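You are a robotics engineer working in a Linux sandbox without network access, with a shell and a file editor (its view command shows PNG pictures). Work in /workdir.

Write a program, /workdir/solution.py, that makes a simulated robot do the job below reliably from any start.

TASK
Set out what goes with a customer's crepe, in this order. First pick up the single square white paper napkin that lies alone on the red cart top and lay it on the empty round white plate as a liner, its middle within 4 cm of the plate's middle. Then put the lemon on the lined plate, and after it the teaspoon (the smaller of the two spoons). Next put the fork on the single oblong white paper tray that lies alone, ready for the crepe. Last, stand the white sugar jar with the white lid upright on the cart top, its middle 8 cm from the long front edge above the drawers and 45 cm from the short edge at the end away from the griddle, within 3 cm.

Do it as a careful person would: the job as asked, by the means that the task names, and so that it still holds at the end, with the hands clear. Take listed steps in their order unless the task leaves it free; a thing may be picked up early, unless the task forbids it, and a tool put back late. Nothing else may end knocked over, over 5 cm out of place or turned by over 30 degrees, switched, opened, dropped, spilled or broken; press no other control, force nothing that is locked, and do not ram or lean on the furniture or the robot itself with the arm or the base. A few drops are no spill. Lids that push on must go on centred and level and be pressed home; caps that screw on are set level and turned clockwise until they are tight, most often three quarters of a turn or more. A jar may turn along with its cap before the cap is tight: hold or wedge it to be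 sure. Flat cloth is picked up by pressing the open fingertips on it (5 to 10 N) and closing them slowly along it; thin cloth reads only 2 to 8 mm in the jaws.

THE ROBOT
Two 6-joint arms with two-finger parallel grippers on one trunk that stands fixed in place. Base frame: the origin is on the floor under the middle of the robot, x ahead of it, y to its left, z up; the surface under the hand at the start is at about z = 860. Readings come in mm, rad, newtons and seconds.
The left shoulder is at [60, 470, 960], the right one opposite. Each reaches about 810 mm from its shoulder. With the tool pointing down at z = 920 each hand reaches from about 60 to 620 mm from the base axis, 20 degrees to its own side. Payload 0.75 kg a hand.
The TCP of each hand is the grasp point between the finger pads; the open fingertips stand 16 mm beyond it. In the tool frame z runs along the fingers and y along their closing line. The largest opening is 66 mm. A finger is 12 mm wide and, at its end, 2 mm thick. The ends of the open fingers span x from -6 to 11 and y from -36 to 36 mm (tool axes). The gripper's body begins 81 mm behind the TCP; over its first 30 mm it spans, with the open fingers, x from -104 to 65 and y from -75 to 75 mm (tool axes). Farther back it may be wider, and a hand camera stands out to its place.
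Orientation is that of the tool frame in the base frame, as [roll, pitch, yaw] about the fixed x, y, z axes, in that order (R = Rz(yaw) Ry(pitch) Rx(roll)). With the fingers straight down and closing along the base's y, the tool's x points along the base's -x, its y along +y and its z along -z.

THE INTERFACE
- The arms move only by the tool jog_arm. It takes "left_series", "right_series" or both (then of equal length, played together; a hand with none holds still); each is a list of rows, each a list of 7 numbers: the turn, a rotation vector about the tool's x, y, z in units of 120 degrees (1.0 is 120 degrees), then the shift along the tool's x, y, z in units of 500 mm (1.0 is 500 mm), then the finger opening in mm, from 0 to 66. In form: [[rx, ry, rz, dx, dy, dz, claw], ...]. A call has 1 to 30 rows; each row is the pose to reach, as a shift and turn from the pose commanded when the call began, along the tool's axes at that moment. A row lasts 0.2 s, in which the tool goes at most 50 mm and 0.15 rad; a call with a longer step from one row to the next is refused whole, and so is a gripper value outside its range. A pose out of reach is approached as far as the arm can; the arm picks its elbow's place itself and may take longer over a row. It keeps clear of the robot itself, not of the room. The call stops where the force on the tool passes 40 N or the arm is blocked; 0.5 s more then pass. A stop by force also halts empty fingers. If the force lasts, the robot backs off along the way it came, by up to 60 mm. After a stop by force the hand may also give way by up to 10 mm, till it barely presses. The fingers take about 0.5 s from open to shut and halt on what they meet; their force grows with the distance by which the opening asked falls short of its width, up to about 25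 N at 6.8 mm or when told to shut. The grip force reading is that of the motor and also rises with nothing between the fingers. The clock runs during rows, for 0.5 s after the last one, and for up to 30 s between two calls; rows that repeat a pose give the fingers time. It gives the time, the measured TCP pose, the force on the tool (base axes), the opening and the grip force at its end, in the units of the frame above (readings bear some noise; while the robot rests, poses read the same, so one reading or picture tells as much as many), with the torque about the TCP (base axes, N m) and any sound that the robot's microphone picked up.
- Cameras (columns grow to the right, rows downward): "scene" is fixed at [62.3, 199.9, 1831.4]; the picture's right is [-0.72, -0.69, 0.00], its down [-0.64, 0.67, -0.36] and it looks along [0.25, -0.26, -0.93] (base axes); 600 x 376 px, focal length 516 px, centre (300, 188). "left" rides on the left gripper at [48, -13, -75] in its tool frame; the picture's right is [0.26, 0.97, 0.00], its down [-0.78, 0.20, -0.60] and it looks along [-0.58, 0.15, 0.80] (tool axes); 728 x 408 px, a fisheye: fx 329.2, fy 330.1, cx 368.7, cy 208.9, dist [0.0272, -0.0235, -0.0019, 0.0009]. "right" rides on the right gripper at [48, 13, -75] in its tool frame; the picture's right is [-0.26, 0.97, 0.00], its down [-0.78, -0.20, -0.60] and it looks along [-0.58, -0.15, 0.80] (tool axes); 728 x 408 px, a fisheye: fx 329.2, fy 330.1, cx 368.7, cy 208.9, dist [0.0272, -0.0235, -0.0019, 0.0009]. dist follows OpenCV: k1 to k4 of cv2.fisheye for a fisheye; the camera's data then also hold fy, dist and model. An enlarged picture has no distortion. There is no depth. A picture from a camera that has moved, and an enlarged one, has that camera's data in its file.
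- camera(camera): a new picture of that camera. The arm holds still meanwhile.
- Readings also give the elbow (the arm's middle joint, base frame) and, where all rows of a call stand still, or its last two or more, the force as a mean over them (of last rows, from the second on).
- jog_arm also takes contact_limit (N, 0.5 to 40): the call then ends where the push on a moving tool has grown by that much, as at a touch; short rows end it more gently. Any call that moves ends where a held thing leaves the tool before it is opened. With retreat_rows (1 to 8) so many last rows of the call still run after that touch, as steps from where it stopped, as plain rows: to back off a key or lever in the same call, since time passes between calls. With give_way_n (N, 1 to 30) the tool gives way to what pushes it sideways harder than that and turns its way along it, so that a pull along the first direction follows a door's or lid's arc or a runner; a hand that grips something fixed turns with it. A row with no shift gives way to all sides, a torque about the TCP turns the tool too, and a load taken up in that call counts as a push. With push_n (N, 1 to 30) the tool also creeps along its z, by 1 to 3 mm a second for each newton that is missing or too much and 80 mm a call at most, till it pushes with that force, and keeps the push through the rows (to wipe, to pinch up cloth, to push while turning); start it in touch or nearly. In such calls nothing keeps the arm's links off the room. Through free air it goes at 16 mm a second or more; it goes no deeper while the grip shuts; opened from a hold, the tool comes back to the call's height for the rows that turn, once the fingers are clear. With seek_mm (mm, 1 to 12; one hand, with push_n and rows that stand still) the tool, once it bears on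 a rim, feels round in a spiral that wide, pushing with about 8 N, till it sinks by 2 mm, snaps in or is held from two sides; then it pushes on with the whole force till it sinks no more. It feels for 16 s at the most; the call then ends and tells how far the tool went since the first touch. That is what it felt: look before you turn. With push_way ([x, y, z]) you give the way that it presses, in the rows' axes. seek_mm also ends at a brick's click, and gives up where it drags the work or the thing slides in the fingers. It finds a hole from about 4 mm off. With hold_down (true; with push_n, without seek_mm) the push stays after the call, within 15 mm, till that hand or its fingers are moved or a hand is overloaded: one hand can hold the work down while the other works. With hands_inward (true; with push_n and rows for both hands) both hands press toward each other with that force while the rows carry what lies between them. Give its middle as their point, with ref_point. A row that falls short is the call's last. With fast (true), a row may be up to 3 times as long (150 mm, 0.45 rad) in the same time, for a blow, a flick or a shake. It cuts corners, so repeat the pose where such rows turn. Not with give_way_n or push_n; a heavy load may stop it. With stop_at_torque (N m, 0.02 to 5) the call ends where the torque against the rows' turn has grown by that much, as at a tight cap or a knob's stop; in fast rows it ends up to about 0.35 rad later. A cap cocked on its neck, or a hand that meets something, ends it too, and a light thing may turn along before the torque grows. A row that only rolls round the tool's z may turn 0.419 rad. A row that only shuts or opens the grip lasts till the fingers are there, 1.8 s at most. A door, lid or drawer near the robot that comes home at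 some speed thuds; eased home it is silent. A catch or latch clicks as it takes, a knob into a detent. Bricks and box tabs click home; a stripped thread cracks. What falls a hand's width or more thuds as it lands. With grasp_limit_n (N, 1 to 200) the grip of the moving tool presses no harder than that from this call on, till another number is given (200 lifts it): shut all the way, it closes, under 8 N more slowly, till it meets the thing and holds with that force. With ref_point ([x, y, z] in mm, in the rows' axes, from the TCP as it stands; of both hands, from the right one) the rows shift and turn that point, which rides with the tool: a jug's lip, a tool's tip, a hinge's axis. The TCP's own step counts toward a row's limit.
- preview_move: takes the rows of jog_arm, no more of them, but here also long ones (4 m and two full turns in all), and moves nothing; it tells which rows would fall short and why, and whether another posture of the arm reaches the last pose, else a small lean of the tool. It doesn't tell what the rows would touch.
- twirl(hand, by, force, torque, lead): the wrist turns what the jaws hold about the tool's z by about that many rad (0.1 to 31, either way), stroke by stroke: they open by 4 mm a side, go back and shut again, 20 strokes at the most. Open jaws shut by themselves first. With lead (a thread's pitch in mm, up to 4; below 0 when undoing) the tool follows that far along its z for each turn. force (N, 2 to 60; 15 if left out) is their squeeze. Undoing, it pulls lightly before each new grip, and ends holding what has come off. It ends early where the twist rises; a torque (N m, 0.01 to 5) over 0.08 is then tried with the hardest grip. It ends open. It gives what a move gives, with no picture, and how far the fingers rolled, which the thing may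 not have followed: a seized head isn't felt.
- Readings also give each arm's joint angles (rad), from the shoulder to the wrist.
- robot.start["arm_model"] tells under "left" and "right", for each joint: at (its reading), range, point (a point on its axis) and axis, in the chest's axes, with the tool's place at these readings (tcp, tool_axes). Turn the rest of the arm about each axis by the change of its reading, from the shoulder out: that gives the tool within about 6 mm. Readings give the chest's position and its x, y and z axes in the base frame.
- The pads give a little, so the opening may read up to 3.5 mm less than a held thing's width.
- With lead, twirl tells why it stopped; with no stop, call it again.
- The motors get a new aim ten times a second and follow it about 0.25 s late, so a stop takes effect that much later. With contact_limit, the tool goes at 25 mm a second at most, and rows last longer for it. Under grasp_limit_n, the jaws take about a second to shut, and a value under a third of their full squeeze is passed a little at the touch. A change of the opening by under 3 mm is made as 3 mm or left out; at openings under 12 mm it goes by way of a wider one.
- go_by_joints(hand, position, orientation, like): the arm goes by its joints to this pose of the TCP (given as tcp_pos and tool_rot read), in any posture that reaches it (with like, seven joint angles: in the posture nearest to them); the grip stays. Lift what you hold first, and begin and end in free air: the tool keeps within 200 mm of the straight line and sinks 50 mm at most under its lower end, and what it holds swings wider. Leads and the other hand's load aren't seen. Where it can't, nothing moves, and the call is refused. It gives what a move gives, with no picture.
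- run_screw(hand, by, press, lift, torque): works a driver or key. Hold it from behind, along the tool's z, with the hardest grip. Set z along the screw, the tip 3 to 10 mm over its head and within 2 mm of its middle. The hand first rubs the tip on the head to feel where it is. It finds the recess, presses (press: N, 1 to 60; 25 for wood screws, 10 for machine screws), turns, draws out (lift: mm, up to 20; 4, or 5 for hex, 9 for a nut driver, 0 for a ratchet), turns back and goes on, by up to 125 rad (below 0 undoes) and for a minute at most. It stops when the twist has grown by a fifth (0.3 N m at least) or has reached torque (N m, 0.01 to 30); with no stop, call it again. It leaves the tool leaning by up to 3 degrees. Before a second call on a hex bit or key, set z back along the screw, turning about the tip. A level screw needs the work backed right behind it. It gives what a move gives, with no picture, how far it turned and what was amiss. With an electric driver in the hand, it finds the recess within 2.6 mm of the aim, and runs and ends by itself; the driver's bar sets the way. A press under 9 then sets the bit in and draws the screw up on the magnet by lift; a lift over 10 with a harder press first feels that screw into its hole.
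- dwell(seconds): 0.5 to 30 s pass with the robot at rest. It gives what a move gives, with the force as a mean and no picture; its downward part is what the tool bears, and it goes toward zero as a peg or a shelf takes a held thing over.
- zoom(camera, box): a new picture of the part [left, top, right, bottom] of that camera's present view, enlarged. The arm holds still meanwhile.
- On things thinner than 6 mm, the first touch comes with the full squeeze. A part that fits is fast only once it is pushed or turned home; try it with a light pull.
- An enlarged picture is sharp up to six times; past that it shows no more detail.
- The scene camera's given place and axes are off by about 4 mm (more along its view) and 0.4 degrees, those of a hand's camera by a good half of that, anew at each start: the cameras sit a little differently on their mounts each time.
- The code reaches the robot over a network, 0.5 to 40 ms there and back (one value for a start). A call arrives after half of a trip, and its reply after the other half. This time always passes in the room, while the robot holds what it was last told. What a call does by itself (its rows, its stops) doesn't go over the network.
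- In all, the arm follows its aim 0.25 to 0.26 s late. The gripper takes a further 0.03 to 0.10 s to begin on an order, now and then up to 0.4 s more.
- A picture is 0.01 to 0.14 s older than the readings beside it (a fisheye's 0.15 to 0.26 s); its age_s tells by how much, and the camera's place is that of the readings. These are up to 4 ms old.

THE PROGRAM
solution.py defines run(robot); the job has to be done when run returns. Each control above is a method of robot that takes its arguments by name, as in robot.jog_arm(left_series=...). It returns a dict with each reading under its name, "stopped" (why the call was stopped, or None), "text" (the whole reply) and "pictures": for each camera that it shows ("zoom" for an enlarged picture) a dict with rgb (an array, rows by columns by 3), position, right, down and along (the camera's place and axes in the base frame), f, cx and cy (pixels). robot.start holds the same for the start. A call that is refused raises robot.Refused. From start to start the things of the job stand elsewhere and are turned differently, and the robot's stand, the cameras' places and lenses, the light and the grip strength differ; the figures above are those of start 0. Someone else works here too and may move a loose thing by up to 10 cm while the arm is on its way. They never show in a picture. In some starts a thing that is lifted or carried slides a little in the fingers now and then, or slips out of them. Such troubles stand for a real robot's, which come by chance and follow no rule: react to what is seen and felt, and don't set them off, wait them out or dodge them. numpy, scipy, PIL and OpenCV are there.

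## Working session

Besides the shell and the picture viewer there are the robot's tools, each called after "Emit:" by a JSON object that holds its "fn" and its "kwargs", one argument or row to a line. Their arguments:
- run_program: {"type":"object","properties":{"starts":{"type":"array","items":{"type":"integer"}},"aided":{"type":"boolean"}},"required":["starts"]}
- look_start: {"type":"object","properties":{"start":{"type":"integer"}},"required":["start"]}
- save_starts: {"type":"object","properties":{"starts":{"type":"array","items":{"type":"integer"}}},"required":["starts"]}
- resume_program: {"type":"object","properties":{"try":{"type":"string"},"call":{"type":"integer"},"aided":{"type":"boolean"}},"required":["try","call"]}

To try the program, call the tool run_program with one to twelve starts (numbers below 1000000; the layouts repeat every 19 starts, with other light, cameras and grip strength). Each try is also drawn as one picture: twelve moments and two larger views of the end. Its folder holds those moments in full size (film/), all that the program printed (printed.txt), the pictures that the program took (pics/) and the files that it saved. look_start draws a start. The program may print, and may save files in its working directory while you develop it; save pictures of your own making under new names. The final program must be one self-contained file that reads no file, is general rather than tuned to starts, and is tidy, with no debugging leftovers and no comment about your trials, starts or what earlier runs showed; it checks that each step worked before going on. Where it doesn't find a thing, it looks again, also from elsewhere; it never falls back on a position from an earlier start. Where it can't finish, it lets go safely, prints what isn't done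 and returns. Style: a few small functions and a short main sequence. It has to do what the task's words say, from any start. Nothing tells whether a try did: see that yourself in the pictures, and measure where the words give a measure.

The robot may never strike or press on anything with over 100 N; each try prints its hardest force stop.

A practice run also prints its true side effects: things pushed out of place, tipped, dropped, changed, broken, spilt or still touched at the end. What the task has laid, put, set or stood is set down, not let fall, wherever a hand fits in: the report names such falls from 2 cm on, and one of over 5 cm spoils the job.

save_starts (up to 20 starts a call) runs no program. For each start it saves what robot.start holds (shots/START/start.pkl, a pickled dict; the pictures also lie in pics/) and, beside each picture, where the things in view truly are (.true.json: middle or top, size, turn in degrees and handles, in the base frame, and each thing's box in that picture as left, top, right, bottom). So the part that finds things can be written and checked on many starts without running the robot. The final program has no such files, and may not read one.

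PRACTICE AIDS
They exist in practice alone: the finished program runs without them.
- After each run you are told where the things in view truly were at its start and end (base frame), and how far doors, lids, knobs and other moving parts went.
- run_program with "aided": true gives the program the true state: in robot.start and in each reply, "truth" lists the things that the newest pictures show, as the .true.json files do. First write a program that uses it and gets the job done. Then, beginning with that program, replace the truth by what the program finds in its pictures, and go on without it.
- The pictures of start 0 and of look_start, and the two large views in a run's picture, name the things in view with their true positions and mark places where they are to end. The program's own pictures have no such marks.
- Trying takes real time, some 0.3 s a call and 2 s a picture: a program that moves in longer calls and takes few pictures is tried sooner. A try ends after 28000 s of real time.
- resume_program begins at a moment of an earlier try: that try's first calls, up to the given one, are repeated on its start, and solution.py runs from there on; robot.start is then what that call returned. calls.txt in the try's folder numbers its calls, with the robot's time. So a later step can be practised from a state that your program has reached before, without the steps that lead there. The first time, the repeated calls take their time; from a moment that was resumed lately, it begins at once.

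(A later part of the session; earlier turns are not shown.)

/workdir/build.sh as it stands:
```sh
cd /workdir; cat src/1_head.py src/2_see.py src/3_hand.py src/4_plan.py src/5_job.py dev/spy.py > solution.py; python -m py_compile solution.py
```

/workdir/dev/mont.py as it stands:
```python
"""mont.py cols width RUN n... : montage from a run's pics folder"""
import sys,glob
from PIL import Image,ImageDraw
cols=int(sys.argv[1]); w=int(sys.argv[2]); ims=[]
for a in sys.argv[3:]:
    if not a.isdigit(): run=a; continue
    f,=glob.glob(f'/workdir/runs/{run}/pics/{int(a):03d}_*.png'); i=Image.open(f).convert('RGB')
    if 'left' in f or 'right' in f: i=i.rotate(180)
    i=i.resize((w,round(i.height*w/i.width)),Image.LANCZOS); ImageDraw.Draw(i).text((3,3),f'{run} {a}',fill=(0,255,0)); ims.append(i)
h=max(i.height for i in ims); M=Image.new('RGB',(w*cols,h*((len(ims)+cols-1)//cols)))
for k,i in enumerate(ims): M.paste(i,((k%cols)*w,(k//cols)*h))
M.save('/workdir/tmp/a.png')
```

Emit:
{"fn": "run_program", "kwargs": {
  "starts": [2000,2001,2002,2003,2004,2005,2006,2007,2008,2009,2010,2011]
}}

```text
start 2000: the program ran to its end; ended at 274 s after 167 calls; force stops 1, the hardest at 40 N; side effects: none; picture: runs/033_start2000/film.png
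truly, at the start (base frame, mm): paper napkin middle [290.0, 230.0, 860.0], its own corners [[227.0, 288.0, 860.0], [232.0, 167.0, 860.0], [353.0, 172.0, 860.0], [348.0, 293.0, 860.0]], 100% lying open; side plate middle [480.0, 210.0, 870.0], turned -90.0 degrees; lemon middle [439.0, 15.0, 888.0], turned 179.0 degrees; teaspoon middle [593.0, -36.0, 867.0], turned 3.0 degrees; fork middle [370.0, 0.0, 871.0], turned -90.0 degrees; paper tray middle [270.0, 0.0, 864.0], turned 0.0 degrees; sugar jar middle [450.0, -150.0, 928.0], turned -90.0 degrees; cart front strip top [320.0, 490.0, 860.0], turned -90.0 degrees; white sugar lid middle [450.0, -150.0, 994.0], turned -90.0 degrees; crepe middle [620.0, -300.0, 866.0], its own corners [[534.0, -214.0, 866.0], [533.0, -387.0, 866.0], [707.0, -387.0, 866.0], [695.0, -199.0, 866.0]], 100% lying open; crepe platter middle [620.0, -300.0, 869.0], turned -90.0 degrees
truly, at the end (base frame, mm): paper napkin middle [479.0, 214.0, 871.0], its own corners [[422.0, 262.0, 872.0], [422.0, 165.0, 877.0], [536.0, 169.0, 866.0], [532.0, 255.0, 871.0]], 80% lying open; side plate middle [480.0, 210.0, 870.0], turned -90.0 degrees; lemon middle [487.0, 235.0, 895.0], turned 172.0 degrees; teaspoon middle [496.0, 175.0, 876.0], turned 29.0 degrees; fork middle [268.0, 0.0, 874.0], turned -88.0 degrees; paper tray middle [270.0, 0.0, 864.0], turned 0.0 degrees; sugar jar middle [279.0, -202.0, 928.0], turned -90.0 degrees; cart front strip top [320.0, 490.0, 860.0], turned -90.0 degrees; white sugar lid middle [279.0, -202.0, 994.0], turned -90.0 degrees
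the fork is not where it was

start 2001: the program ran to its end; ended at 244 s after 147 calls; force stops 0; side effects: none; picture: runs/033_start2001/film.png
truly, at the start (base frame, mm): paper napkin middle [290.0, 330.0, 860.0], its own corners [[228.0, 388.0, 860.0], [232.0, 267.0, 860.0], [353.0, 272.0, 860.0], [348.0, 393.0, 860.0]], 100% lying open; side plate middle [480.0, 310.0, 870.0], turned -90.0 degrees; lemon middle [438.0, 139.0, 888.0], turned 66.0 degrees; teaspoon middle [575.0, 92.0, 867.0], turned 13.0 degrees; fork middle [370.0, 100.0, 871.0], turned -90.0 degrees; paper tray middle [270.0, 100.0, 864.0], turned 0.0 degrees; sugar jar middle [450.0, -50.0, 928.0], turned -90.0 degrees; cart front strip top [320.0, 590.0, 860.0], turned -90.0 degrees; white sugar lid middle [450.0, -50.0, 994.0], turned -90.0 degrees; crepe griddle plug middle [510.0, 593.0, 978.0], turned 180.0 degrees; crepe griddle cord middle [511.0, 743.0, 875.0]; crepe middle [620.0, -200.0, 866.0], its own corners [[534.0, -114.0, 866.0], [533.0, -287.0, 866.0], [707.0, -287.0, 866.0], [695.0, -99.0, 866.0]], 100% lying open; crepe platter middle [620.0, -200.0, 869.0], turned -90.0 degrees; oil dish middle [680.0, 590.0, 875.0], turned -90.0 degrees; steel ladle tray middle [715.0, 347.0, 868.0], turned -89.0 degrees
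truly, at the end (base frame, mm): paper napkin middle [482.0, 306.0, 869.0], its own corners [[424.0, 356.0, 866.0], [429.0, 262.0, 869.0], [542.0, 256.0, 873.0], [535.0, 350.0, 867.0]], 87% lying open; side plate middle [480.0, 310.0, 870.0], turned -90.0 degrees; lemon middle [475.0, 338.0, 895.0], turned 6.0 degrees; teaspoon middle [488.0, 271.0, 876.0], turned 12.0 degrees; fork middle [270.0, 97.0, 874.0], turned -89.0 degrees; paper tray middle [270.0, 100.0, 864.0], turned 0.0 degrees; sugar jar middle [272.0, -104.0, 928.0], turned -89.0 degrees; cart front strip top [320.0, 590.0, 860.0], turned -90.0 degrees; white sugar lid middle [272.0, -104.0, 994.0], turned -89.0 degrees

start 2002: the program ran to its end; ended at 251 s after 155 calls; force stops 1, the hardest at 40 N; side effects: none; picture: runs/033_start2002/film.png
truly, at the start (base frame, mm): paper napkin middle [290.0, 280.0, 860.0], its own corners [[227.0, 338.0, 860.0], [232.0, 217.0, 860.0], [353.0, 222.0, 860.0], [348.0, 343.0, 860.0]], 100% lying open; side plate middle [480.0, 260.0, 870.0], turned -90.0 degrees; lemon middle [450.0, 50.0, 888.0], turned -90.0 degrees; teaspoon middle [552.0, 34.0, 867.0], turned -83.0 degrees; fork middle [370.0, 50.0, 871.0], turned -90.0 degrees; paper tray middle [270.0, 50.0, 864.0], turned 0.0 degrees; sugar jar middle [450.0, -100.0, 928.0], turned -90.0 degrees; cart front strip top [320.0, 540.0, 860.0], turned -90.0 degrees; white sugar lid middle [450.0, -100.0, 994.0], turned -90.0 degrees; crepe griddle plug middle [510.0, 543.0, 978.0], turned -180.0 degrees; steel ladle tray middle [715.0, 297.0, 868.0], turned -89.0 degrees; oil dish middle [680.0, 540.0, 875.0], turned -90.0 degrees; crepe middle [620.0, -250.0, 866.0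], its own corners [[534.0, -164.0, 866.0], [533.0, -337.0, 866.0], [707.0, -337.0, 866.0], [695.0, -149.0, 866.0]], 100% lying open; crepe platter middle [620.0, -250.0, 869.0], turned -90.0 degrees; crepe griddle cord middle [511.0, 694.0, 875.0]
truly, at the end (base frame, mm): paper napkin middle [477.0, 266.0, 871.0], its own corners [[416.0, 313.0, 882.0], [419.0, 217.0, 879.0], [538.0, 216.0, 870.0], [534.0, 320.0, 874.0]], 88% lying open; side plate middle [480.0, 260.0, 870.0], turned -90.0 degrees; lemon middle [481.0, 288.0, 895.0], turned 0.0 degrees; teaspoon middle [492.0, 219.0, 877.0], turned 14.0 degrees; fork middle [269.0, 51.0, 874.0], turned -88.0 degrees; paper tray middle [270.0, 50.0, 864.0], turned 0.0 degrees; sugar jar middle [281.0, -148.0, 928.0], turned -90.0 degrees; cart front strip top [320.0, 540.0, 860.0], turned -90.0 degrees; white sugar lid middle [281.0, -148.0, 994.0], turned -90.0 degrees

start 2003: the program ran to its end; ended at 245 s after 145 calls; force stops 0; side effects: none; picture: runs/033_start2003/film.png
truly, at the start (base frame, mm): paper napkin middle [290.0, 330.0, 860.0], its own corners [[228.0, 388.0, 860.0], [232.0, 267.0, 860.0], [353.0, 272.0, 860.0], [348.0, 393.0, 860.0]], 100% lying open; side plate middle [480.0, 310.0, 870.0], turned -90.0 degrees; lemon middle [437.0, 50.0, 888.0], turned 2.0 degrees; teaspoon middle [670.0, 107.0, 867.0], turned -177.0 degrees; fork middle [370.0, 100.0, 871.0], turned -90.0 degrees; paper tray middle [270.0, 100.0, 864.0], turned 0.0 degrees; sugar jar middle [450.0, -50.0, 928.0], turned -90.0 degrees; cart front strip top [320.0, 590.0, 860.0], turned -90.0 degrees; white sugar lid middle [450.0, -50.0, 994.0], turned -90.0 degrees; crepe griddle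 plug middle [510.0, 593.0, 978.0], turned 180.0 degrees; crepe middle [620.0, -200.0, 866.0], its own corners [[534.0, -114.0, 866.0], [533.0, -287.0, 866.0], [707.0, -287.0, 866.0], [695.0, -99.0, 866.0]], 100% lying open; crepe platter middle [620.0, -200.0, 869.0], turned -90.0 degrees
truly, at the end (base frame, mm): paper napkin middle [481.0, 306.0, 870.0], its own corners [[422.0, 354.0, 866.0], [423.0, 251.0, 873.0], [540.0, 257.0, 873.0], [531.0, 356.0, 866.0]], 86% lying open; side plate middle [480.0, 310.0, 870.0], turned -90.0 degrees; lemon middle [477.0, 334.0, 895.0], turned -2.0 degrees; teaspoon middle [493.0, 269.0, 877.0], turned -153.0 degrees; fork middle [271.0, 99.0, 874.0], turned -89.0 degrees; paper tray middle [270.0, 100.0, 864.0], turned 0.0 degrees; sugar jar middle [273.0, -101.0, 928.0], turned -90.0 degrees; cart front strip top [320.0, 590.0, 860.0], turned -90.0 degrees; white sugar lid middle [273.0, -101.0, 994.0], turned -90.0 degrees

start 2004: the program ran to its end; ended at 241 s after 144 calls; force stops 0; side effects: none; picture: runs/033_start2004/film.png
truly, at the start (base frame, mm): paper napkin middle [290.0, 280.0, 860.0], its own corners [[227.0, 338.0, 860.0], [232.0, 217.0, 860.0], [353.0, 222.0, 860.0], [348.0, 343.0, 860.0]], 100% lying open; side plate middle [480.0, 260.0, 870.0], turned -90.0 degrees; lemon middle [444.0, 10.0, 888.0], turned 102.0 degrees; teaspoon middle [607.0, 32.0, 867.0], turned 9.0 degrees; fork middle [370.0, 50.0, 871.0], turned -90.0 degrees; paper tray middle [270.0, 50.0, 864.0], turned 0.0 degrees; sugar jar middle [450.0, -100.0, 928.0], turned -90.0 degrees; cart front strip top [320.0, 540.0, 860.0], turned -90.0 degrees; white sugar lid middle [450.0, -100.0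, 994.0], turned -90.0 degrees; crepe griddle plug middle [510.0, 543.0, 978.0], turned -180.0 degrees; steel ladle tray middle [715.0, 297.0, 868.0], turned -89.0 degrees; oil dish middle [680.0, 540.0, 875.0], turned -90.0 degrees; crepe griddle cord middle [511.0, 694.0, 875.0]; crepe middle [620.0, -250.0, 866.0], its own corners [[534.0, -164.0, 866.0], [533.0, -337.0, 866.0], [707.0, -337.0, 866.0], [695.0, -149.0, 866.0]], 100% lying open; crepe platter middle [620.0, -250.0, 869.0], turned -90.0 degrees
truly, at the end (base frame, mm): paper napkin middle [480.0, 256.0, 870.0], its own corners [[420.0, 305.0, 871.0], [422.0, 213.0, 871.0], [535.0, 206.0, 872.0], [536.0, 301.0, 870.0]], 82% lying open; side plate middle [480.0, 260.0, 870.0], turned -90.0 degrees; lemon middle [484.0, 286.0, 895.0], turned -179.0 degrees; teaspoon middle [492.0, 233.0, 876.0], turned 34.0 degrees; fork middle [271.0, 47.0, 874.0], turned -89.0 degrees; paper tray middle [270.0, 50.0, 864.0], turned 0.0 degrees; sugar jar middle [272.0, -157.0, 928.0], turned -89.0 degrees; cart front strip top [320.0, 540.0, 860.0], turned -90.0 degrees; white sugar lid middle [272.0, -157.0, 994.0], turned -89.0 degrees

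start 2005: the program ran to its end; ended at 345 s after 212 calls; force stops 0; side effects: teaspoon tipped; picture: runs/033_start2005/film.png
truly, at the start (base frame, mm): paper napkin middle [290.0, 230.0, 860.0], its own corners [[227.0, 288.0, 860.0], [232.0, 167.0, 860.0], [353.0, 172.0, 860.0], [348.0, 293.0, 860.0]], 100% lying open; side plate middle [480.0, 210.0, 870.0], turned -90.0 degrees; lemon middle [443.0, -58.0, 888.0], turned 165.0 degrees; teaspoon middle [608.0, -5.0, 867.0], turned -30.0 degrees; fork middle [370.0, 0.0, 871.0], turned -90.0 degrees; paper tray middle [270.0, 0.0, 864.0], turned 0.0 degrees; sugar jar middle [450.0, -150.0, 928.0], turned -90.0 degrees; cart front strip top [320.0, 490.0, 860.0], turned -90.0 degrees; white sugar lid middle [450.0, -150.0, 994.0], turned -90.0 degrees; crepe griddle plug middle [510.0, 493.0, 978.0], turned 180.0 degrees; steel ladle tray middle [715.0, 247.0, 868.0], turned -89.0 degrees
truly, at the end (base frame, mm): paper napkin middle [482.0, 206.0, 869.0], its own corners [[422.0, 254.0, 866.0], [425.0, 153.0, 873.0], [544.0, 158.0, 873.0], [534.0, 258.0, 866.0]], 88% lying open; side plate middle [481.0, 209.0, 870.0], turned -91.0 degrees; lemon middle [488.0, 233.0, 895.0], turned 173.0 degrees; teaspoon middle [482.0, 167.0, 874.0], turned 15.0 degrees; fork middle [269.0, -2.0, 874.0], turned -89.0 degrees; paper tray middle [270.0, 0.0, 864.0], turned 0.0 degrees; sugar jar middle [276.0, -202.0, 928.0], turned -91.0 degrees; cart front strip top [320.0, 490.0, 860.0], turned -90.0 degrees; white sugar lid middle [276.0, -202.0, 994.0], turned -91.0 degrees
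the teaspoon is not where it was
the left hand was stopped: stopped in row 3 (left hand): the held thing left the tool; the commanded pose is now the measured one

start 2006: the program ran to its end; ended at 297 s after 174 calls; force stops 0; side effects: none; picture: runs/033_start2006/film.png
truly, at the start (base frame, mm): paper napkin middle [290.0, 280.0, 860.0], its own corners [[227.0, 338.0, 860.0], [232.0, 217.0, 860.0], [353.0, 222.0, 860.0], [348.0, 343.0, 860.0]], 100% lying open; side plate middle [480.0, 260.0, 870.0], turned -90.0 degrees; lemon middle [441.0, 38.0, 888.0], turned -115.0 degrees; teaspoon middle [553.0, 77.0, 867.0], turned 117.0 degrees; fork middle [370.0, 50.0, 871.0], turned -90.0 degrees; paper tray middle [270.0, 50.0, 864.0], turned 0.0 degrees; sugar jar middle [450.0, -100.0, 928.0], turned -90.0 degrees; cart front strip top [320.0, 540.0, 860.0], turned -90.0 degrees; white sugar lid middle [450.0, -100.0, 994.0], turned -90.0 degrees; crepe griddle plug middle [510.0, 543.0, 978.0], turned -180.0 degrees; crepe middle [620.0, -250.0, 866.0], its own corners [[534.0, -164.0, 866.0], [533.0, -337.0, 866.0], [707.0, -337.0, 866.0], [695.0, -149.0, 866.0]], 100% lying open; crepe platter middle [620.0, -250.0, 869.0], turned -90.0 degrees; steel ladle tray middle [715.0, 297.0, 868.0], turned -89.0 degrees
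truly, at the end (base frame, mm): paper napkin middle [476.0, 262.0, 871.0], its own corners [[414.0, 306.0, 878.0], [423.0, 205.0, 873.0], [537.0, 217.0, 867.0], [528.0, 314.0, 866.0]], 81% lying open; side plate middle [480.0, 260.0, 870.0], turned -90.0 degrees; lemon middle [482.0, 284.0, 895.0], turned -177.0 degrees; teaspoon middle [478.0, 223.0, 876.0], turned -175.0 degrees; fork middle [268.0, 52.0, 874.0], turned -89.0 degrees; paper tray middle [270.0, 50.0, 864.0], turned 0.0 degrees; sugar jar middle [285.0, -146.0, 928.0], turned -90.0 degrees; cart front strip top [320.0, 540.0, 860.0], turned -90.0 degrees; white sugar lid middle [285.0, -146.0, 994.0], turned -90.0 degrees

start 2007: the program ran to its end; ended at 237 s after 145 calls; force stops 0; side effects: none; picture: runs/033_start2007/film.png
truly, at the start (base frame, mm): paper napkin middle [290.0, 280.0, 860.0], its own corners [[227.0, 338.0, 860.0], [232.0, 217.0, 860.0], [353.0, 222.0, 860.0], [348.0, 343.0, 860.0]], 100% lying open; side plate middle [480.0, 260.0, 870.0], turned -90.0 degrees; lemon middle [439.0, 86.0, 888.0], turned 4.0 degrees; teaspoon middle [560.0, 88.0, 867.0], turned -37.0 degrees; fork middle [370.0, 50.0, 871.0], turned -90.0 degrees; paper tray middle [270.0, 50.0, 864.0], turned 0.0 degrees; sugar jar middle [450.0, -100.0, 928.0], turned -90.0 degrees; cart front strip top [320.0, 540.0, 860.0], turned -90.0 degrees; white sugar lid middle [450.0, -100.0, 994.0], turned -90.0 degrees; crepe griddle plug middle [510.0, 543.0, 978.0], turned 180.0 degrees; steel ladle tray middle [715.0, 297.0, 868.0], turned -89.0 degrees; oil dish middle [680.0, 540.0, 875.0], turned -90.0 degrees; crepe griddle cord middle [511.0, 693.0, 875.0]; crepe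 middle [620.0, -250.0, 866.0], its own corners [[534.0, -164.0, 866.0], [533.0, -337.0, 866.0], [707.0, -337.0, 866.0], [695.0, -149.0, 866.0]], 100% lying open; crepe platter middle [620.0, -250.0, 869.0], turned -90.0 degrees
truly, at the end (base frame, mm): paper napkin middle [481.0, 255.0, 870.0], its own corners [[423.0, 303.0, 868.0], [432.0, 203.0, 870.0], [543.0, 217.0, 872.0], [539.0, 300.0, 866.0]], 83% lying open; side plate middle [480.0, 260.0, 870.0], turned -90.0 degrees; lemon middle [479.0, 289.0, 895.0], turned 4.0 degrees; teaspoon middle [475.0, 228.0, 875.0], turned -3.0 degrees; fork middle [274.0, 49.0, 874.0], turned -89.0 degrees; paper tray middle [270.0, 50.0, 864.0], turned 0.0 degrees; sugar jar middle [276.0, -150.0, 928.0], turned -90.0 degrees; cart front strip top [320.0, 540.0, 860.0], turned -90.0 degrees; white sugar lid middle [276.0, -150.0, 994.0], turned -90.0 degrees

start 2008: the program ran to its end; ended at 247 s after 147 calls; force stops 0; side effects: none; picture: runs/033_start2008/film.png
truly, at the start (base frame, mm): paper napkin middle [290.0, 280.0, 860.0], its own corners [[227.0, 338.0, 860.0], [232.0, 217.0, 860.0], [353.0, 222.0, 860.0], [348.0, 343.0, 860.0]], 100% lying open; side plate middle [480.0, 260.0, 870.0], turned -90.0 degrees; lemon middle [434.0, 4.0, 888.0], turned 79.0 degrees; teaspoon middle [565.0, 77.0, 867.0], turned 112.0 degrees; fork middle [370.0, 50.0, 871.0], turned -90.0 degrees; paper tray middle [270.0, 50.0, 864.0], turned 0.0 degrees; sugar jar middle [450.0, -100.0, 928.0], turned -90.0 degrees; cart front strip top [320.0, 540.0, 860.0], turned -90.0 degrees; white sugar lid middle [450.0, -100.0, 994.0], turned -90.0 degrees; crepe griddle plug middle [510.0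, 543.0, 978.0], turned 180.0 degrees; steel ladle tray middle [715.0, 297.0, 868.0], turned -89.0 degrees; oil dish middle [680.0, 540.0, 875.0], turned -90.0 degrees; crepe middle [620.0, -250.0, 866.0], its own corners [[534.0, -164.0, 866.0], [533.0, -337.0, 866.0], [707.0, -337.0, 866.0], [695.0, -149.0, 866.0]], 100% lying open; crepe platter middle [620.0, -250.0, 869.0], turned -90.0 degrees; crepe griddle cord middle [511.0, 693.0, 875.0]
truly, at the end (base frame, mm): paper napkin middle [481.0, 263.0, 871.0], its own corners [[425.0, 306.0, 866.0], [424.0, 215.0, 870.0], [542.0, 219.0, 871.0], [534.0, 309.0, 870.0]], 83% lying open; side plate middle [480.0, 260.0, 870.0], turned -90.0 degrees; lemon middle [491.0, 286.0, 895.0], turned 178.0 degrees; teaspoon middle [481.0, 222.0, 876.0], turned -178.0 degrees; fork middle [267.0, 50.0, 874.0], turned -87.0 degrees; paper tray middle [270.0, 52.0, 864.0], turned 0.0 degrees; sugar jar middle [284.0, -143.0, 928.0], turned -91.0 degrees; cart front strip top [320.0, 540.0, 860.0], turned -90.0 degrees; white sugar lid middle [284.0, -143.0, 994.0], turned -91.0 degrees

start 2009: the program ran to its end; ended at 262 s after 149 calls; force stops 0; side effects: none; picture: runs/033_start2009/film.png
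truly, at the start (base frame, mm): paper napkin middle [340.0, 330.0, 860.0], its own corners [[277.0, 388.0, 860.0], [282.0, 267.0, 860.0], [403.0, 272.0, 860.0], [398.0, 393.0, 860.0]], 100% lying open; side plate middle [530.0, 310.0, 870.0], turned -90.0 degrees; lemon middle [489.0, 60.0, 888.0], turned 177.0 degrees; teaspoon middle [586.0, 137.0, 867.0], turned 15.0 degrees; fork middle [420.0, 100.0, 871.0], turned -90.0 degrees; paper tray middle [320.0, 100.0, 864.0], turned 0.0 degrees; sugar jar middle [500.0, -50.0, 928.0], turned -90.0 degrees; cart front strip top [370.0, 590.0, 860.0], turned -90.0 degrees; sponge middle [570.0, -440.0, 876.0]; coin middle [670.0, -420.0, 861.0], turned -10.0 degrees; coin middle [710.0, -470.0, 861.0], turned -50.0 degrees; coin middle [750.0, -430.0, 861.0], turned -90.0 degrees; crepe middle [670.0, -200.0, 866.0], its own corners [[584.0, -114.0, 866.0], [583.0, -287.0, 866.0], [757.0, -287.0, 866.0], [745.0, -99.0, 866.0]], 100% lying open; crepe platter middle [670.0, -200.0, 869.0], turned -90.0 degrees; white sugar lid middle [500.0, -50.0, 994.0], turned -90.0 degrees
truly, at the end (base frame, mm): paper napkin middle [529.0, 312.0, 871.0], its own corners [[470.0, 355.0, 872.0], [473.0, 263.0, 871.0], [591.0, 270.0, 870.0], [584.0, 355.0, 866.0]], 80% lying open; side plate middle [530.0, 310.0, 870.0], turned -90.0 degrees; lemon middle [542.0, 335.0, 895.0], turned 176.0 degrees; teaspoon middle [528.0, 278.0, 875.0], turned -5.0 degrees; fork middle [320.0, 99.0, 874.0], turned -89.0 degrees; paper tray middle [320.0, 100.0, 864.0], turned 0.0 degrees; sugar jar middle [331.0, -98.0, 928.0], turned -90.0 degrees; cart front strip top [370.0, 590.0, 860.0], turned -90.0 degrees; white sugar lid middle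 [331.0, -98.0, 994.0], turned -90.0 degrees

start 2010: the program ran to its end; ended at 239 s after 145 calls; force stops 0; side effects: none; picture: runs/033_start2010/film.png
truly, at the start (base frame, mm): paper napkin middle [290.0, 230.0, 860.0], its own corners [[227.0, 288.0, 860.0], [232.0, 167.0, 860.0], [353.0, 172.0, 860.0], [348.0, 293.0, 860.0]], 100% lying open; side plate middle [480.0, 210.0, 870.0], turned -90.0 degrees; lemon middle [448.0, -37.0, 888.0], turned -176.0 degrees; teaspoon middle [575.0, 7.0, 867.0], turned -42.0 degrees; fork middle [370.0, 0.0, 871.0], turned -90.0 degrees; paper tray middle [270.0, 0.0, 864.0], turned 0.0 degrees; sugar jar middle [450.0, -150.0, 928.0], turned -90.0 degrees; cart front strip top [320.0, 490.0, 860.0], turned -90.0 degrees; white sugar lid middle [450.0, -150.0, 994.0], turned -90.0 degrees; steel ladle tray middle [715.0, 247.0, 868.0], turned -89.0 degrees
truly, at the end (base frame, mm): paper napkin middle [480.0, 206.0, 870.0], its own corners [[424.0, 257.0, 871.0], [427.0, 161.0, 870.0], [539.0, 158.0, 876.0], [536.0, 250.0, 866.0]], 87% lying open; side plate middle [480.0, 210.0, 870.0], turned -90.0 degrees; lemon middle [487.0, 235.0, 895.0], turned 172.0 degrees; teaspoon middle [480.0, 174.0, 875.0], turned 1.0 degrees; fork middle [274.0, -3.0, 874.0], turned -88.0 degrees; paper tray middle [270.0, 0.0, 864.0], turned 0.0 degrees; sugar jar middle [282.0, -198.0, 928.0], turned -91.0 degrees; cart front strip top [320.0, 490.0, 860.0], turned -90.0 degrees; white sugar lid middle [282.0, -198.0, 994.0], turned -91.0 degrees

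start 2011: the program ran to its end; ended at 249 s after 149 calls; force stops 0; side effects: none; picture: runs/033_start2011/film.png
truly, at the start (base frame, mm): paper napkin middle [290.0, 280.0, 860.0], its own corners [[227.0, 338.0, 860.0], [232.0, 217.0, 860.0], [353.0, 222.0, 860.0], [348.0, 343.0, 860.0]], 100% lying open; side plate middle [480.0, 260.0, 870.0], turned -90.0 degrees; lemon middle [447.0, 47.0, 888.0], turned 132.0 degrees; teaspoon middle [664.0, 69.0, 867.0], turned -3.0 degrees; fork middle [370.0, 50.0, 871.0], turned -90.0 degrees; paper tray middle [270.0, 50.0, 864.0], turned 0.0 degrees; sugar jar middle [450.0, -100.0, 928.0], turned -90.0 degrees; cart front strip top [320.0, 540.0, 860.0], turned -90.0 degrees; white sugar lid middle [450.0, -100.0, 994.0], turned -90.0 degrees; crepe griddle plug middle [510.0, 543.0, 978.0], turned 180.0 degrees
truly, at the end (base frame, mm): paper napkin middle [473.0, 250.0, 871.0], its own corners [[411.0, 280.0, 867.0], [414.0, 217.0, 878.0], [527.0, 204.0, 875.0], [532.0, 281.0, 869.0]], 60% lying open; side plate middle [480.0, 260.0, 870.0], turned -90.0 degrees; lemon middle [485.0, 290.0, 895.0], turned -178.0 degrees; teaspoon middle [491.0, 233.0, 875.0], turned 26.0 degrees; fork middle [272.0, 47.0, 874.0], turned -89.0 degrees; paper tray middle [270.0, 50.0, 864.0], turned 0.0 degrees; sugar jar middle [276.0, -145.0, 928.0], turned -89.0 degrees; cart front strip top [320.0, 540.0, 860.0], turned -90.0 degrees; white sugar lid middle [276.0, -145.0, 994.0], turned -89.0 degrees
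```

```bash
cd /workdir && cp solution.py tmp/solution_v2_clean.py; ls runs/033_start2005/pics | grep png | tr '\n' ' '; echo; ls runs/033_start2011/pics | grep png | tr '\n' ' '
```

```text
000_left.png 000_right.png 000_scene.png 009_scene.png 012_left.png 014_left.png 019_left.png 026_left.png 030_left.png 039_scene.png 042_left.png 044_left.png 046_left.png 051_left.png 061_left.png 064_left.png 074_scene.png 075_zoom.png 077_zoom.png 079_left.png 082_left.png 085_left.png 097_left.png 101_left.png 110_scene.png 111_zoom.png 114_left.png 116_left.png 120_left.png 125_scene.png 126_zoom.png 129_left.png 131_left.png 134_left.png 145_left.png 147_left.png 156_scene.png 157_zoom.png 158_zoom.png 159_zoom.png 162_left.png 164_left.png 168_left.png 181_scene.png 182_zoom.png 183_zoom.png 185_left.png 187_left.png 192_left.png 200_left.png 203_left.png 211_scene.png 212_zoom.png 214_right.png 216_right.png 222_right.png 224_right.png 230_right.png 243_scene.png 
000_left.png 000_right.png 000_scene.png 009_scene.png 012_left.png 015_left.png 020_left.png 028_left.png 030_left.png 040_scene.png 043_left.png 045_left.png 051_left.png 054_left.png 062_left.png 065_left.png 075_scene.png 076_zoom.png 078_zoom.png 080_left.png 083_left.png 086_left.png 098_left.png 101_left.png 111_scene.png 112_zoom.png 113_zoom.png 115_zoom.png 117_left.png 119_left.png 124_left.png 134_left.png 136_left.png 145_scene.png 146_zoom.png 149_right.png 151_right.png 154_right.png 156_right.png 164_right.png 177_scene.png 
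```

```bash
cd /workdir && python dev/mont.py 4 390 033_start2005 77 85 97 101 111 120 126 134 145 157 033_start2011 28 76
```

```text
(no output)
```

View /workdir/tmp/a.png

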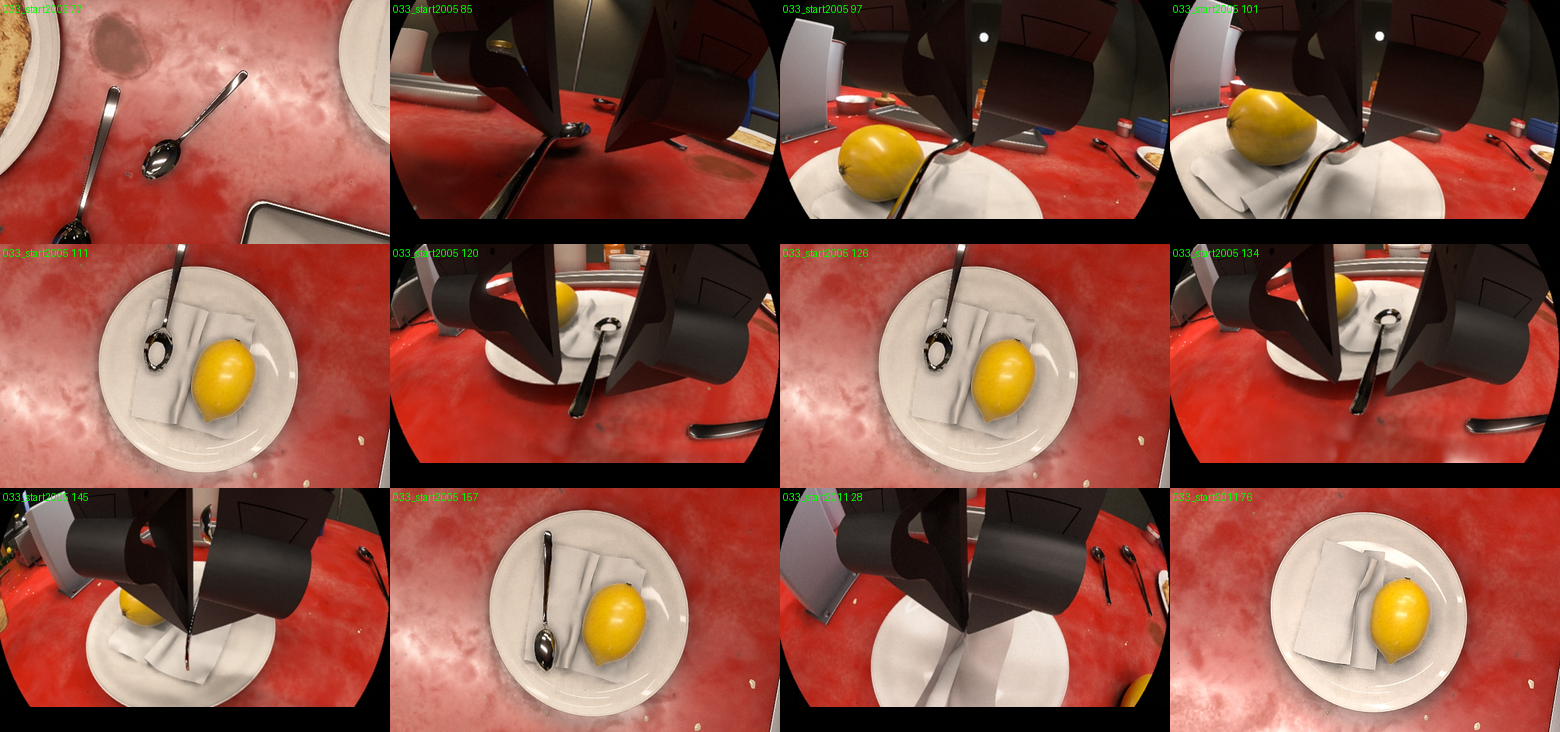

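```bash
cd /workdir && sh build.sh && cat > dev/roll.py <<'EOF'
"""roll.py FROM: how cutlery hangs when carried, and how it ends"""
import glob,pickle,numpy as np,os,sys
for run in sorted(glob.glob('/workdir/runs/0*')):
    b=os.path.basename(run)
    if not os.path.exists(run+'/log.pkl') or b<sys.argv[1]: continue
    L=pickle.load(open(run+'/log.pkl','rb'))[1]; step=None; last=0; out=[]; pend=None; shut=None
    for l in open(run+'/trace.txt'):
        w=l.split()
        if l.startswith('SHUT') and shut is None: shut=float(w[1])
        if l.startswith('STEP'): step=w[1]
        if w and w[0].isdigit(): last=int(w[0])
        tr=lambda: [t for t in L[last-1][2].get('truth',[]) if t['name']==step]
        if step in('teaspoon','fork'):
            if w and w[0]=='over' and tr(): pend='%s w%.1f t%s'%(step[0],L[last-2][2]['left_gripper_width']-shut,tr()[0].get('tilt'))
            if pend and l.startswith('SURVEY') and tr(): out.append(pend+'>%s'%tr()[0].get('tilt')); pend=None
    if out: print(b[:3],b[9:],', '.join(out),end=' | ')
EOF
python dev/roll.py 014
```

```text
014 12 t w4.7 t17>12, f w6.1 t2>3 | 014 18 t w4.4 t8>18 | 014 2 t w4.7 t12>2, f w6.0 t1>3 | 014 22 t w5.5 t3>3, f w6.5 t1>3 | 014 26 t w1.7 t79>15, f w6.3 t1>3 | 014 30 t w4.8 t3>0 | 021 103 t w4.9 t7>10, f w5.7 t0>3 | 021 115 t w1.2 t83>172, f w6.0 t1>3 | 021 166 t w5.2 t2>7, f w5.9 t1>3 | 021 18 t w4.4 t16>19, f w5.9 t1>2 | 021 30 t w4.4 t5>22, f w6.3 t2>3 | 021 37 t w4.8 t8>17, f w6.2 t1>3 | 023 100 t w2.0 t81>18, f w6.4 t1>3 | 023 104 t w1.6 t83>12, f w6.3 t1>3 | 023 111 t w2.0 t84>12, f w6.3 t1>2 | 023 115 t w4.4 t171>166, f w6.0 t1>3 | 023 118 t w1.9 t73>27, f w5.9 t1>3 | 023 130 t w2.0 t83>19, f w6.3 t1>3 | 024 200 t w5.5 t4>20, f w5.8 t1>3 | 024 201 t w4.8 t4>18, f w6.1 t2>3 | 024 202 t w5.1 t18>18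, f w6.3 t1>3 | 024 203 t w4.8 t3>9, f w6.0 t0>2 | 024 204 t w4.8 t3>13, f w5.8 t0>3 | 024 205 t w4.9 t5>13, f w6.1 t0>3 | 024 206 t w1.8 t83>17, f w6.2 t1>3 | 024 207 t w5.1 t5>25, f w5.9 t1>3 | 024 208 t w4.9 t4>18, f w6.1 t1>3 | 024 209 t w1.9 t84>23, f w5.7 t1>3 | 024 210 t w5.6 t7>18, f w6.2 t0>3 | 024 211 t w4.9 t2>24, f w6.3 t1>2 | 025 212 t w5.7 t4>16, f w6.3 t1>3 | 025 213 t w4.9 t8>1, f w6.1 t0>3 | 025 214 t w1.5 t81>22, f w6.0 t1>3 | 025 215 t w4.1 t31>32, f w6.1 t1>3 | 025 216 t w1.5 t83>21, f w6.1 t1>2 | 025 217 t w5.0 t7>8, f w6.1 t1>3 | 026 212 f w6.9 t1>0 | 026 213 t w7.8 t27>23, f w2.0 t64>2 | 026 217 t w4.7 t14>17, f w6.5 t1>3 | 026 218 t w4.4 t4>12, f w6.3 t1>0 | 026 219 t w1.8 t83>12, f w6.3 t1>2 | 026 220 t w2.3 t8>25 | 029 212 f w6.1 t0>3 | 029 213 f w6.1 t0>3 | 029 217 t w4.3 t18>13, f w6.1 t1>3 | 029 218 t w5.2 t13>19, f w5.9 t0>2 | 029 219 t w1.8 t88>9, f w6.3 t4>0, f w6.9 t0>3 | 031 1001 t w4.6 t10>12, f w6.3 t5>2 | 031 1002 t w7.7 t19>9, f w5.9 t1>3 | 031 1003 t w8.3 t14>20 | 031 1005 t w1.8 t87>30, f w6.0 t2>3 | 031 1006 t w4.4 t17>29, f w6.3 t2>2 | 031 1007 t w5.9 t14>21, f w7.6 t17>2 | 
```

Emit:
{"fn": "run_program", "kwargs": {
  "starts": [2000,2002,2005,2011],
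  "aided": true
}}

```text
start 2000: the program ran to its end; ended at 268 s after 162 calls; force stops 0; side effects: none; picture: runs/034_start2000/film.png
truly, at the start (base frame, mm): paper napkin middle [290.0, 230.0, 860.0], its own corners [[227.0, 288.0, 860.0], [232.0, 167.0, 860.0], [353.0, 172.0, 860.0], [348.0, 293.0, 860.0]], 100% lying open; side plate middle [480.0, 210.0, 870.0], turned -90.0 degrees; lemon middle [439.0, 15.0, 888.0], turned 179.0 degrees; teaspoon middle [593.0, -36.0, 867.0], turned 3.0 degrees; fork middle [370.0, 0.0, 871.0], turned -90.0 degrees; paper tray middle [270.0, 0.0, 864.0], turned 0.0 degrees; sugar jar middle [450.0, -150.0, 928.0], turned -90.0 degrees; cart front strip top [320.0, 490.0, 860.0], turned -90.0 degrees; white sugar lid middle [450.0, -150.0, 994.0], turned -90.0 degrees; crepe middle [620.0, -300.0, 866.0], its own corners [[534.0, -214.0, 866.0], [533.0, -387.0, 866.0], [707.0, -387.0, 866.0], [695.0, -199.0, 866.0]], 100% lying open; crepe platter middle [620.0, -300.0, 869.0], turned -90.0 degrees
truly, at the end (base frame, mm): paper napkin middle [480.0, 212.0, 870.0], its own corners [[428.0, 262.0, 866.0], [417.0, 173.0, 866.0], [532.0, 158.0, 866.0], [536.0, 248.0, 875.0]], 80% lying open; side plate middle [480.0, 210.0, 870.0], turned -90.0 degrees; lemon middle [488.0, 234.0, 895.0], turned 177.0 degrees; teaspoon middle [500.0, 184.0, 875.0], turned 35.0 degrees; fork middle [271.0, -5.0, 874.0], turned -88.0 degrees; paper tray middle [270.0, 0.0, 864.0], turned 0.0 degrees; sugar jar middle [278.0, -203.0, 928.0], turned -90.0 degrees; cart front strip top [320.0, 490.0, 860.0], turned -90.0 degrees; white sugar lid middle [278.0, -203.0, 994.0], turned -90.0 degrees
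the fork is not where it was

start 2002: the program ran to its end; ended at 276 s after 164 calls; force stops 0; side effects: none; picture: runs/034_start2002/film.png
truly, at the start (base frame, mm): paper napkin middle [290.0, 280.0, 860.0], its own corners [[227.0, 338.0, 860.0], [232.0, 217.0, 860.0], [353.0, 222.0, 860.0], [348.0, 343.0, 860.0]], 100% lying open; side plate middle [480.0, 260.0, 870.0], turned -90.0 degrees; lemon middle [450.0, 50.0, 888.0], turned -90.0 degrees; teaspoon middle [552.0, 34.0, 867.0], turned -83.0 degrees; fork middle [370.0, 50.0, 871.0], turned -90.0 degrees; paper tray middle [270.0, 50.0, 864.0], turned 0.0 degrees; sugar jar middle [450.0, -100.0, 928.0], turned -90.0 degrees; cart front strip top [320.0, 540.0, 860.0], turned -90.0 degrees; white sugar lid middle [450.0, -100.0, 994.0], turned -90.0 degrees; crepe griddle plug middle [510.0, 543.0, 978.0], turned -180.0 degrees; steel ladle tray middle [715.0, 297.0, 868.0], turned -89.0 degrees; oil dish middle [680.0, 540.0, 875.0], turned -90.0 degrees; crepe middle [620.0, -250.0, 866.0], its own corners [[534.0, -164.0, 866.0], [533.0, -337.0, 866.0], [707.0, -337.0, 866.0], [695.0, -149.0, 866.0]], 100% lying open; crepe platter middle [620.0, -250.0, 869.0], turned -90.0 degrees; crepe griddle cord middle [511.0, 694.0, 875.0]
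truly, at the end (base frame, mm): paper napkin middle [478.0, 265.0, 871.0], its own corners [[420.0, 314.0, 874.0], [424.0, 213.0, 866.0], [540.0, 221.0, 866.0], [532.0, 311.0, 874.0]], 86% lying open; side plate middle [480.0, 260.0, 870.0], turned -90.0 degrees; lemon middle [482.0, 290.0, 895.0], turned -1.0 degrees; teaspoon middle [476.0, 218.0, 877.0], turned -3.0 degrees; fork middle [268.0, 49.0, 874.0], turned -89.0 degrees; paper tray middle [271.0, 52.0, 864.0], turned 1.0 degrees; sugar jar middle [280.0, -148.0, 928.0], turned -90.0 degrees; cart front strip top [320.0, 540.0, 860.0], turned -90.0 degrees; white sugar lid middle [280.0, -148.0, 994.0], turned -90.0 degrees
the fork is not where it was

start 2005: the program ran to its end; ended at 247 s after 151 calls; force stops 0; side effects: none; picture: runs/034_start2005/film.png
truly, at the start (base frame, mm): paper napkin middle [290.0, 230.0, 860.0], its own corners [[227.0, 288.0, 860.0], [232.0, 167.0, 860.0], [353.0, 172.0, 860.0], [348.0, 293.0, 860.0]], 100% lying open; side plate middle [480.0, 210.0, 870.0], turned -90.0 degrees; lemon middle [443.0, -58.0, 888.0], turned 165.0 degrees; teaspoon middle [608.0, -5.0, 867.0], turned -30.0 degrees; fork middle [370.0, 0.0, 871.0], turned -90.0 degrees; paper tray middle [270.0, 0.0, 864.0], turned 0.0 degrees; sugar jar middle [450.0, -150.0, 928.0], turned -90.0 degrees; cart front strip top [320.0, 490.0, 860.0], turned -90.0 degrees; white sugar lid middle [450.0, -150.0, 994.0], turned -90.0 degrees; crepe griddle plug middle [510.0, 493.0, 978.0], turned 180.0 degrees; steel ladle tray middle [715.0, 247.0, 868.0], turned -89.0 degrees
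truly, at the end (base frame, mm): paper napkin middle [481.0, 207.0, 870.0], its own corners [[423.0, 260.0, 872.0], [424.0, 154.0, 872.0], [542.0, 159.0, 875.0], [535.0, 258.0, 867.0]], 88% lying open; side plate middle [480.0, 210.0, 870.0], turned -90.0 degrees; lemon middle [488.0, 235.0, 895.0], turned -175.0 degrees; teaspoon middle [482.0, 174.0, 875.0], turned 2.0 degrees; fork middle [295.0, 6.0, 876.0], turned -90.0 degrees; paper tray middle [270.0, 0.0, 864.0], turned 0.0 degrees; sugar jar middle [276.0, -202.0, 928.0], turned -91.0 degrees; cart front strip top [320.0, 490.0, 860.0], turned -90.0 degrees; white sugar lid middle [276.0, -202.0, 994.0], turned -91.0 degrees
the left hand was stopped: stopped in row 7 (left hand): the held thing left the tool; the commanded pose is now the measured one

start 2011: the program ran to its end; ended at 248 s after 151 calls; force stops 0; side effects: none; picture: runs/034_start2011/film.png
truly, at the start (base frame, mm): paper napkin middle [290.0, 280.0, 860.0], its own corners [[227.0, 338.0, 860.0], [232.0, 217.0, 860.0], [353.0, 222.0, 860.0], [348.0, 343.0, 860.0]], 100% lying open; side plate middle [480.0, 260.0, 870.0], turned -90.0 degrees; lemon middle [447.0, 47.0, 888.0], turned 132.0 degrees; teaspoon middle [664.0, 69.0, 867.0], turned -3.0 degrees; fork middle [370.0, 50.0, 871.0], turned -90.0 degrees; paper tray middle [270.0, 50.0, 864.0], turned 0.0 degrees; sugar jar middle [450.0, -100.0, 928.0], turned -90.0 degrees; cart front strip top [320.0, 540.0, 860.0], turned -90.0 degrees; white sugar lid middle [450.0, -100.0, 994.0], turned -90.0 degrees; crepe griddle plug middle [510.0, 543.0, 978.0], turned 180.0 degrees
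truly, at the end (base frame, mm): paper napkin middle [477.0, 256.0, 870.0], its own corners [[428.0, 311.0, 866.0], [425.0, 215.0, 869.0], [524.0, 203.0, 866.0], [536.0, 293.0, 866.0]], 82% lying open; side plate middle [480.0, 260.0, 870.0], turned -90.0 degrees; lemon middle [487.0, 290.0, 895.0], turned -177.0 degrees; teaspoon middle [492.0, 231.0, 875.0], turned 21.0 degrees; fork middle [272.0, 46.0, 874.0], turned -89.0 degrees; paper tray middle [270.0, 50.0, 864.0], turned 0.0 degrees; sugar jar middle [276.0, -145.0, 928.0], turned -90.0 degrees; cart front strip top [320.0, 540.0, 860.0], turned -90.0 degrees; white sugar lid middle [276.0, -145.0, 994.0], turned -90.0 degrees
```

```bash
cd /workdir && cat > dev/roll2.py <<'EOF'
import glob,pickle,numpy as np,os,sys,re
from scipy.spatial.transform import Rotation as R
rows=[]
for run in sorted(glob.glob('/workdir/runs/0*')):
    b=os.path.basename(run)
    if not os.path.exists(run+'/log.pkl') or b<sys.argv[1] or b[:3] in('022','027','028'): continue
    L=pickle.load(open(run+'/log.pkl','rb'))[1]; step=None; last=0; shut=None; g=None
    for l in open(run+'/trace.txt'):
        w=l.split()
        if l.startswith('SHUT') and shut is None: shut=float(w[1])
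        if l.startswith('STEP'): step=w[1]; g=None
        if w and w[0].isdigit(): last=int(w[0])
        if step!='teaspoon' or not w: continue
        if w[0]=='closer':
            tt=[t for t in L[last-1][2].get('truth',[]) if t['name']==step]; T=tt[0] if tt else None
            err=[float(x) for x in re.findall(r'\[([^\]]*)\]',l)[-1].split()]; ep=[float(x) for x in re.findall(r'\[([^\]]*)\]',l)[-2].split()]
        if w[0]=='grasp': g=last
        if w[0]=='over' and g and T and T.get('tilt',0)<10:
            r=L[g-1][2]; A=R.from_rotvec(np.radians(err)).as_matrix()@R.from_euler('xyz',r['left_tool_rot']).as_matrix()
            y=np.radians(T['yaw']); u=np.array([np.cos(y),np.sin(y),0]); v=np.array([-u[1],u[0],0])
            tip=np.array(r['left_tcp_pos'])+np.array(ep)*[1,1,0]+16*A[:,2]-T['centre']
            ws=[L[i][2]['left_gripper_width']-shut for i in range(g-1,last-1) if 'left_gripper_width' in L[i][2]]
            yy=A[:,1]*np.sign(A[:,1]@v)
            rows.append((ws[-1],'%s %5s along %3.0f side %3.0f tilt %3.0f twist %3.0f lean %3.0f  w %s'%(b[:3],b[9:],tip@u,tip@v,np.degrees(np.arcsin(yy[2])),np.degrees(np.arcsin(yy@u)),np.degrees(np.arcsin(A[:,2]@u)),' '.join('%.1f'%x for x in ws))))
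for _,s in sorted(rows): print(s)
EOF
python dev/roll2.py 014
```

```text
025   214 along -13 side   4 tilt -14 twist  14 lean  42  w 1.5 1.5 1.5 1.5 1.5
025   216 along   8 side   5 tilt   4 twist  -4 lean  36  w 4.2 4.2 4.2 1.5 1.5
023   104 along  -2 side  -4 tilt  -9 twist   9 lean  44  w 1.8 1.6 1.6 1.6 1.6
034  2000 along -21 side   1 tilt -11 twist  12 lean  43  w 1.7 1.7 1.7 1.7 1.7
024   206 along  -3 side   0 tilt  -8 twist   8 lean  45  w 2.0 1.8 1.8 1.8 1.8
023   118 along   8 side   9 tilt  15 twist  -8 lean  19  w 4.4 1.9 1.9 1.9 1.9 1.9 1.9
024   209 along   4 side   7 tilt   4 twist  -3 lean  31  w 4.9 1.9 1.9 1.9 1.9
034  2011 along  -2 side   6 tilt  -7 twist   8 lean  45  w 1.9 1.9 1.9 1.9 1.9 1.9
023   100 along  -8 side   7 tilt -10 twist  11 lean  45  w 2.0 2.0 2.0 2.0 2.0 2.0 2.0
023   111 along  -9 side   1 tilt  -7 twist   9 lean  45  w 2.0 2.0 2.0 2.0 2.0 2.0 2.0
023   130 along  -4 side  -3 tilt  -8 twist   8 lean  45  w 2.0 2.0 2.0 2.0 2.0 2.0
026   220 along -25 side  -0 tilt  -0 twist   0 lean   5  w 2.3 2.3 2.3 2.3
025   215 along   6 side  -3 tilt  -6 twist   3 lean  31  w 4.4 4.4 4.4 4.4 4.4 4.1
014    18 along  -2 side   8 tilt   0 twist   0 lean -31  w 4.4 4.4 4.4 4.4 4.4
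021    30 along   1 side  10 tilt   0 twist   3 lean -20  w 4.4 4.4 4.4 4.4 4.4 4.4
026   218 along   3 side   0 tilt  -5 twist   2 lean  10  w 4.4 4.4 4.4 4.4 4.4
014     2 along   5 side  -9 tilt   0 twist   1 lean -21  w 4.7 4.7 4.7 4.7
014    30 along  -1 side   9 tilt  -0 twist   2 lean -21  w 4.8 4.8 4.8 4.8
021    37 along  -5 side   9 tilt   4 twist   3 lean -31  w 4.9 4.8 4.8 4.8 4.8 4.8
024   201 along  -7 side   0 tilt   0 twist   1 lean -26  w 4.8 4.8 4.8 4.8 4.8
024   203 along   8 side   9 tilt   0 twist   1 lean -26  w 4.8 4.8 4.8 4.8 4.8
024   204 along   4 side   5 tilt  -4 twist   2 lean  20  w 4.8 4.8 4.8 4.8
021   103 along  -6 side  -5 tilt   7 twist   7 lean -45  w 4.9 4.9 4.9 4.9 4.9 4.9 4.9
024   205 along  12 side  -6 tilt  -0 twist   1 lean  40  w 4.9 4.9 4.9 4.9
024   208 along   0 side   2 tilt   0 twist   1 lean -31  w 4.9 4.9 4.9 4.9 4.9
024   211 along   2 side   3 tilt   0 twist   0 lean -21  w 4.9 4.8 4.8 4.9
025   213 along   6 side   6 tilt  14 twist  -8 lean  24  w 4.9 4.9 4.9 4.9 4.9
025   217 along -12 side  10 tilt   7 twist   7 lean -45  w 5.0 5.0 5.0 5.0 5.0 5.0
034  2002 along   6 side  -3 tilt   5 twist  -4 lean  35  w 5.0 5.0 5.0 5.0 5.0
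024   202 along  13 side  -5 tilt  -0 twist  -0 lean  26  w 5.1 5.1 5.1 5.1 5.1
021   166 along   6 side   9 tilt  -5 twist   1 lean  20  w 5.2 5.2 5.2 5.2 5.2 5.2 5.2 5.2
029   218 along  -8 side  -4 tilt  -5 twist   4 lean  40  w 5.2 5.2 5.2 5.2 5.2 5.2 5.2
014    22 along  -8 side   3 tilt  -5 twist   1 lean  26  w 5.5 5.5 5.5 5.5 5.5
024   200 along -12 side  -4 tilt  -3 twist  -2 lean  49  w 5.5 5.5 5.5 5.5 5.5
024   210 along  -7 side   6 tilt   4 twist   3 lean -36  w 5.3 5.6 5.6 5.6 5.6
034  2005 along  -8 side   4 tilt  -3 twist  -2 lean  49  w 5.6 5.6 5.6 5.6 5.6 5.6 5.6
025   212 along  -4 side   3 tilt  -0 twist  -1 lean  31  w 5.7 5.7 5.7 5.7 5.7
```

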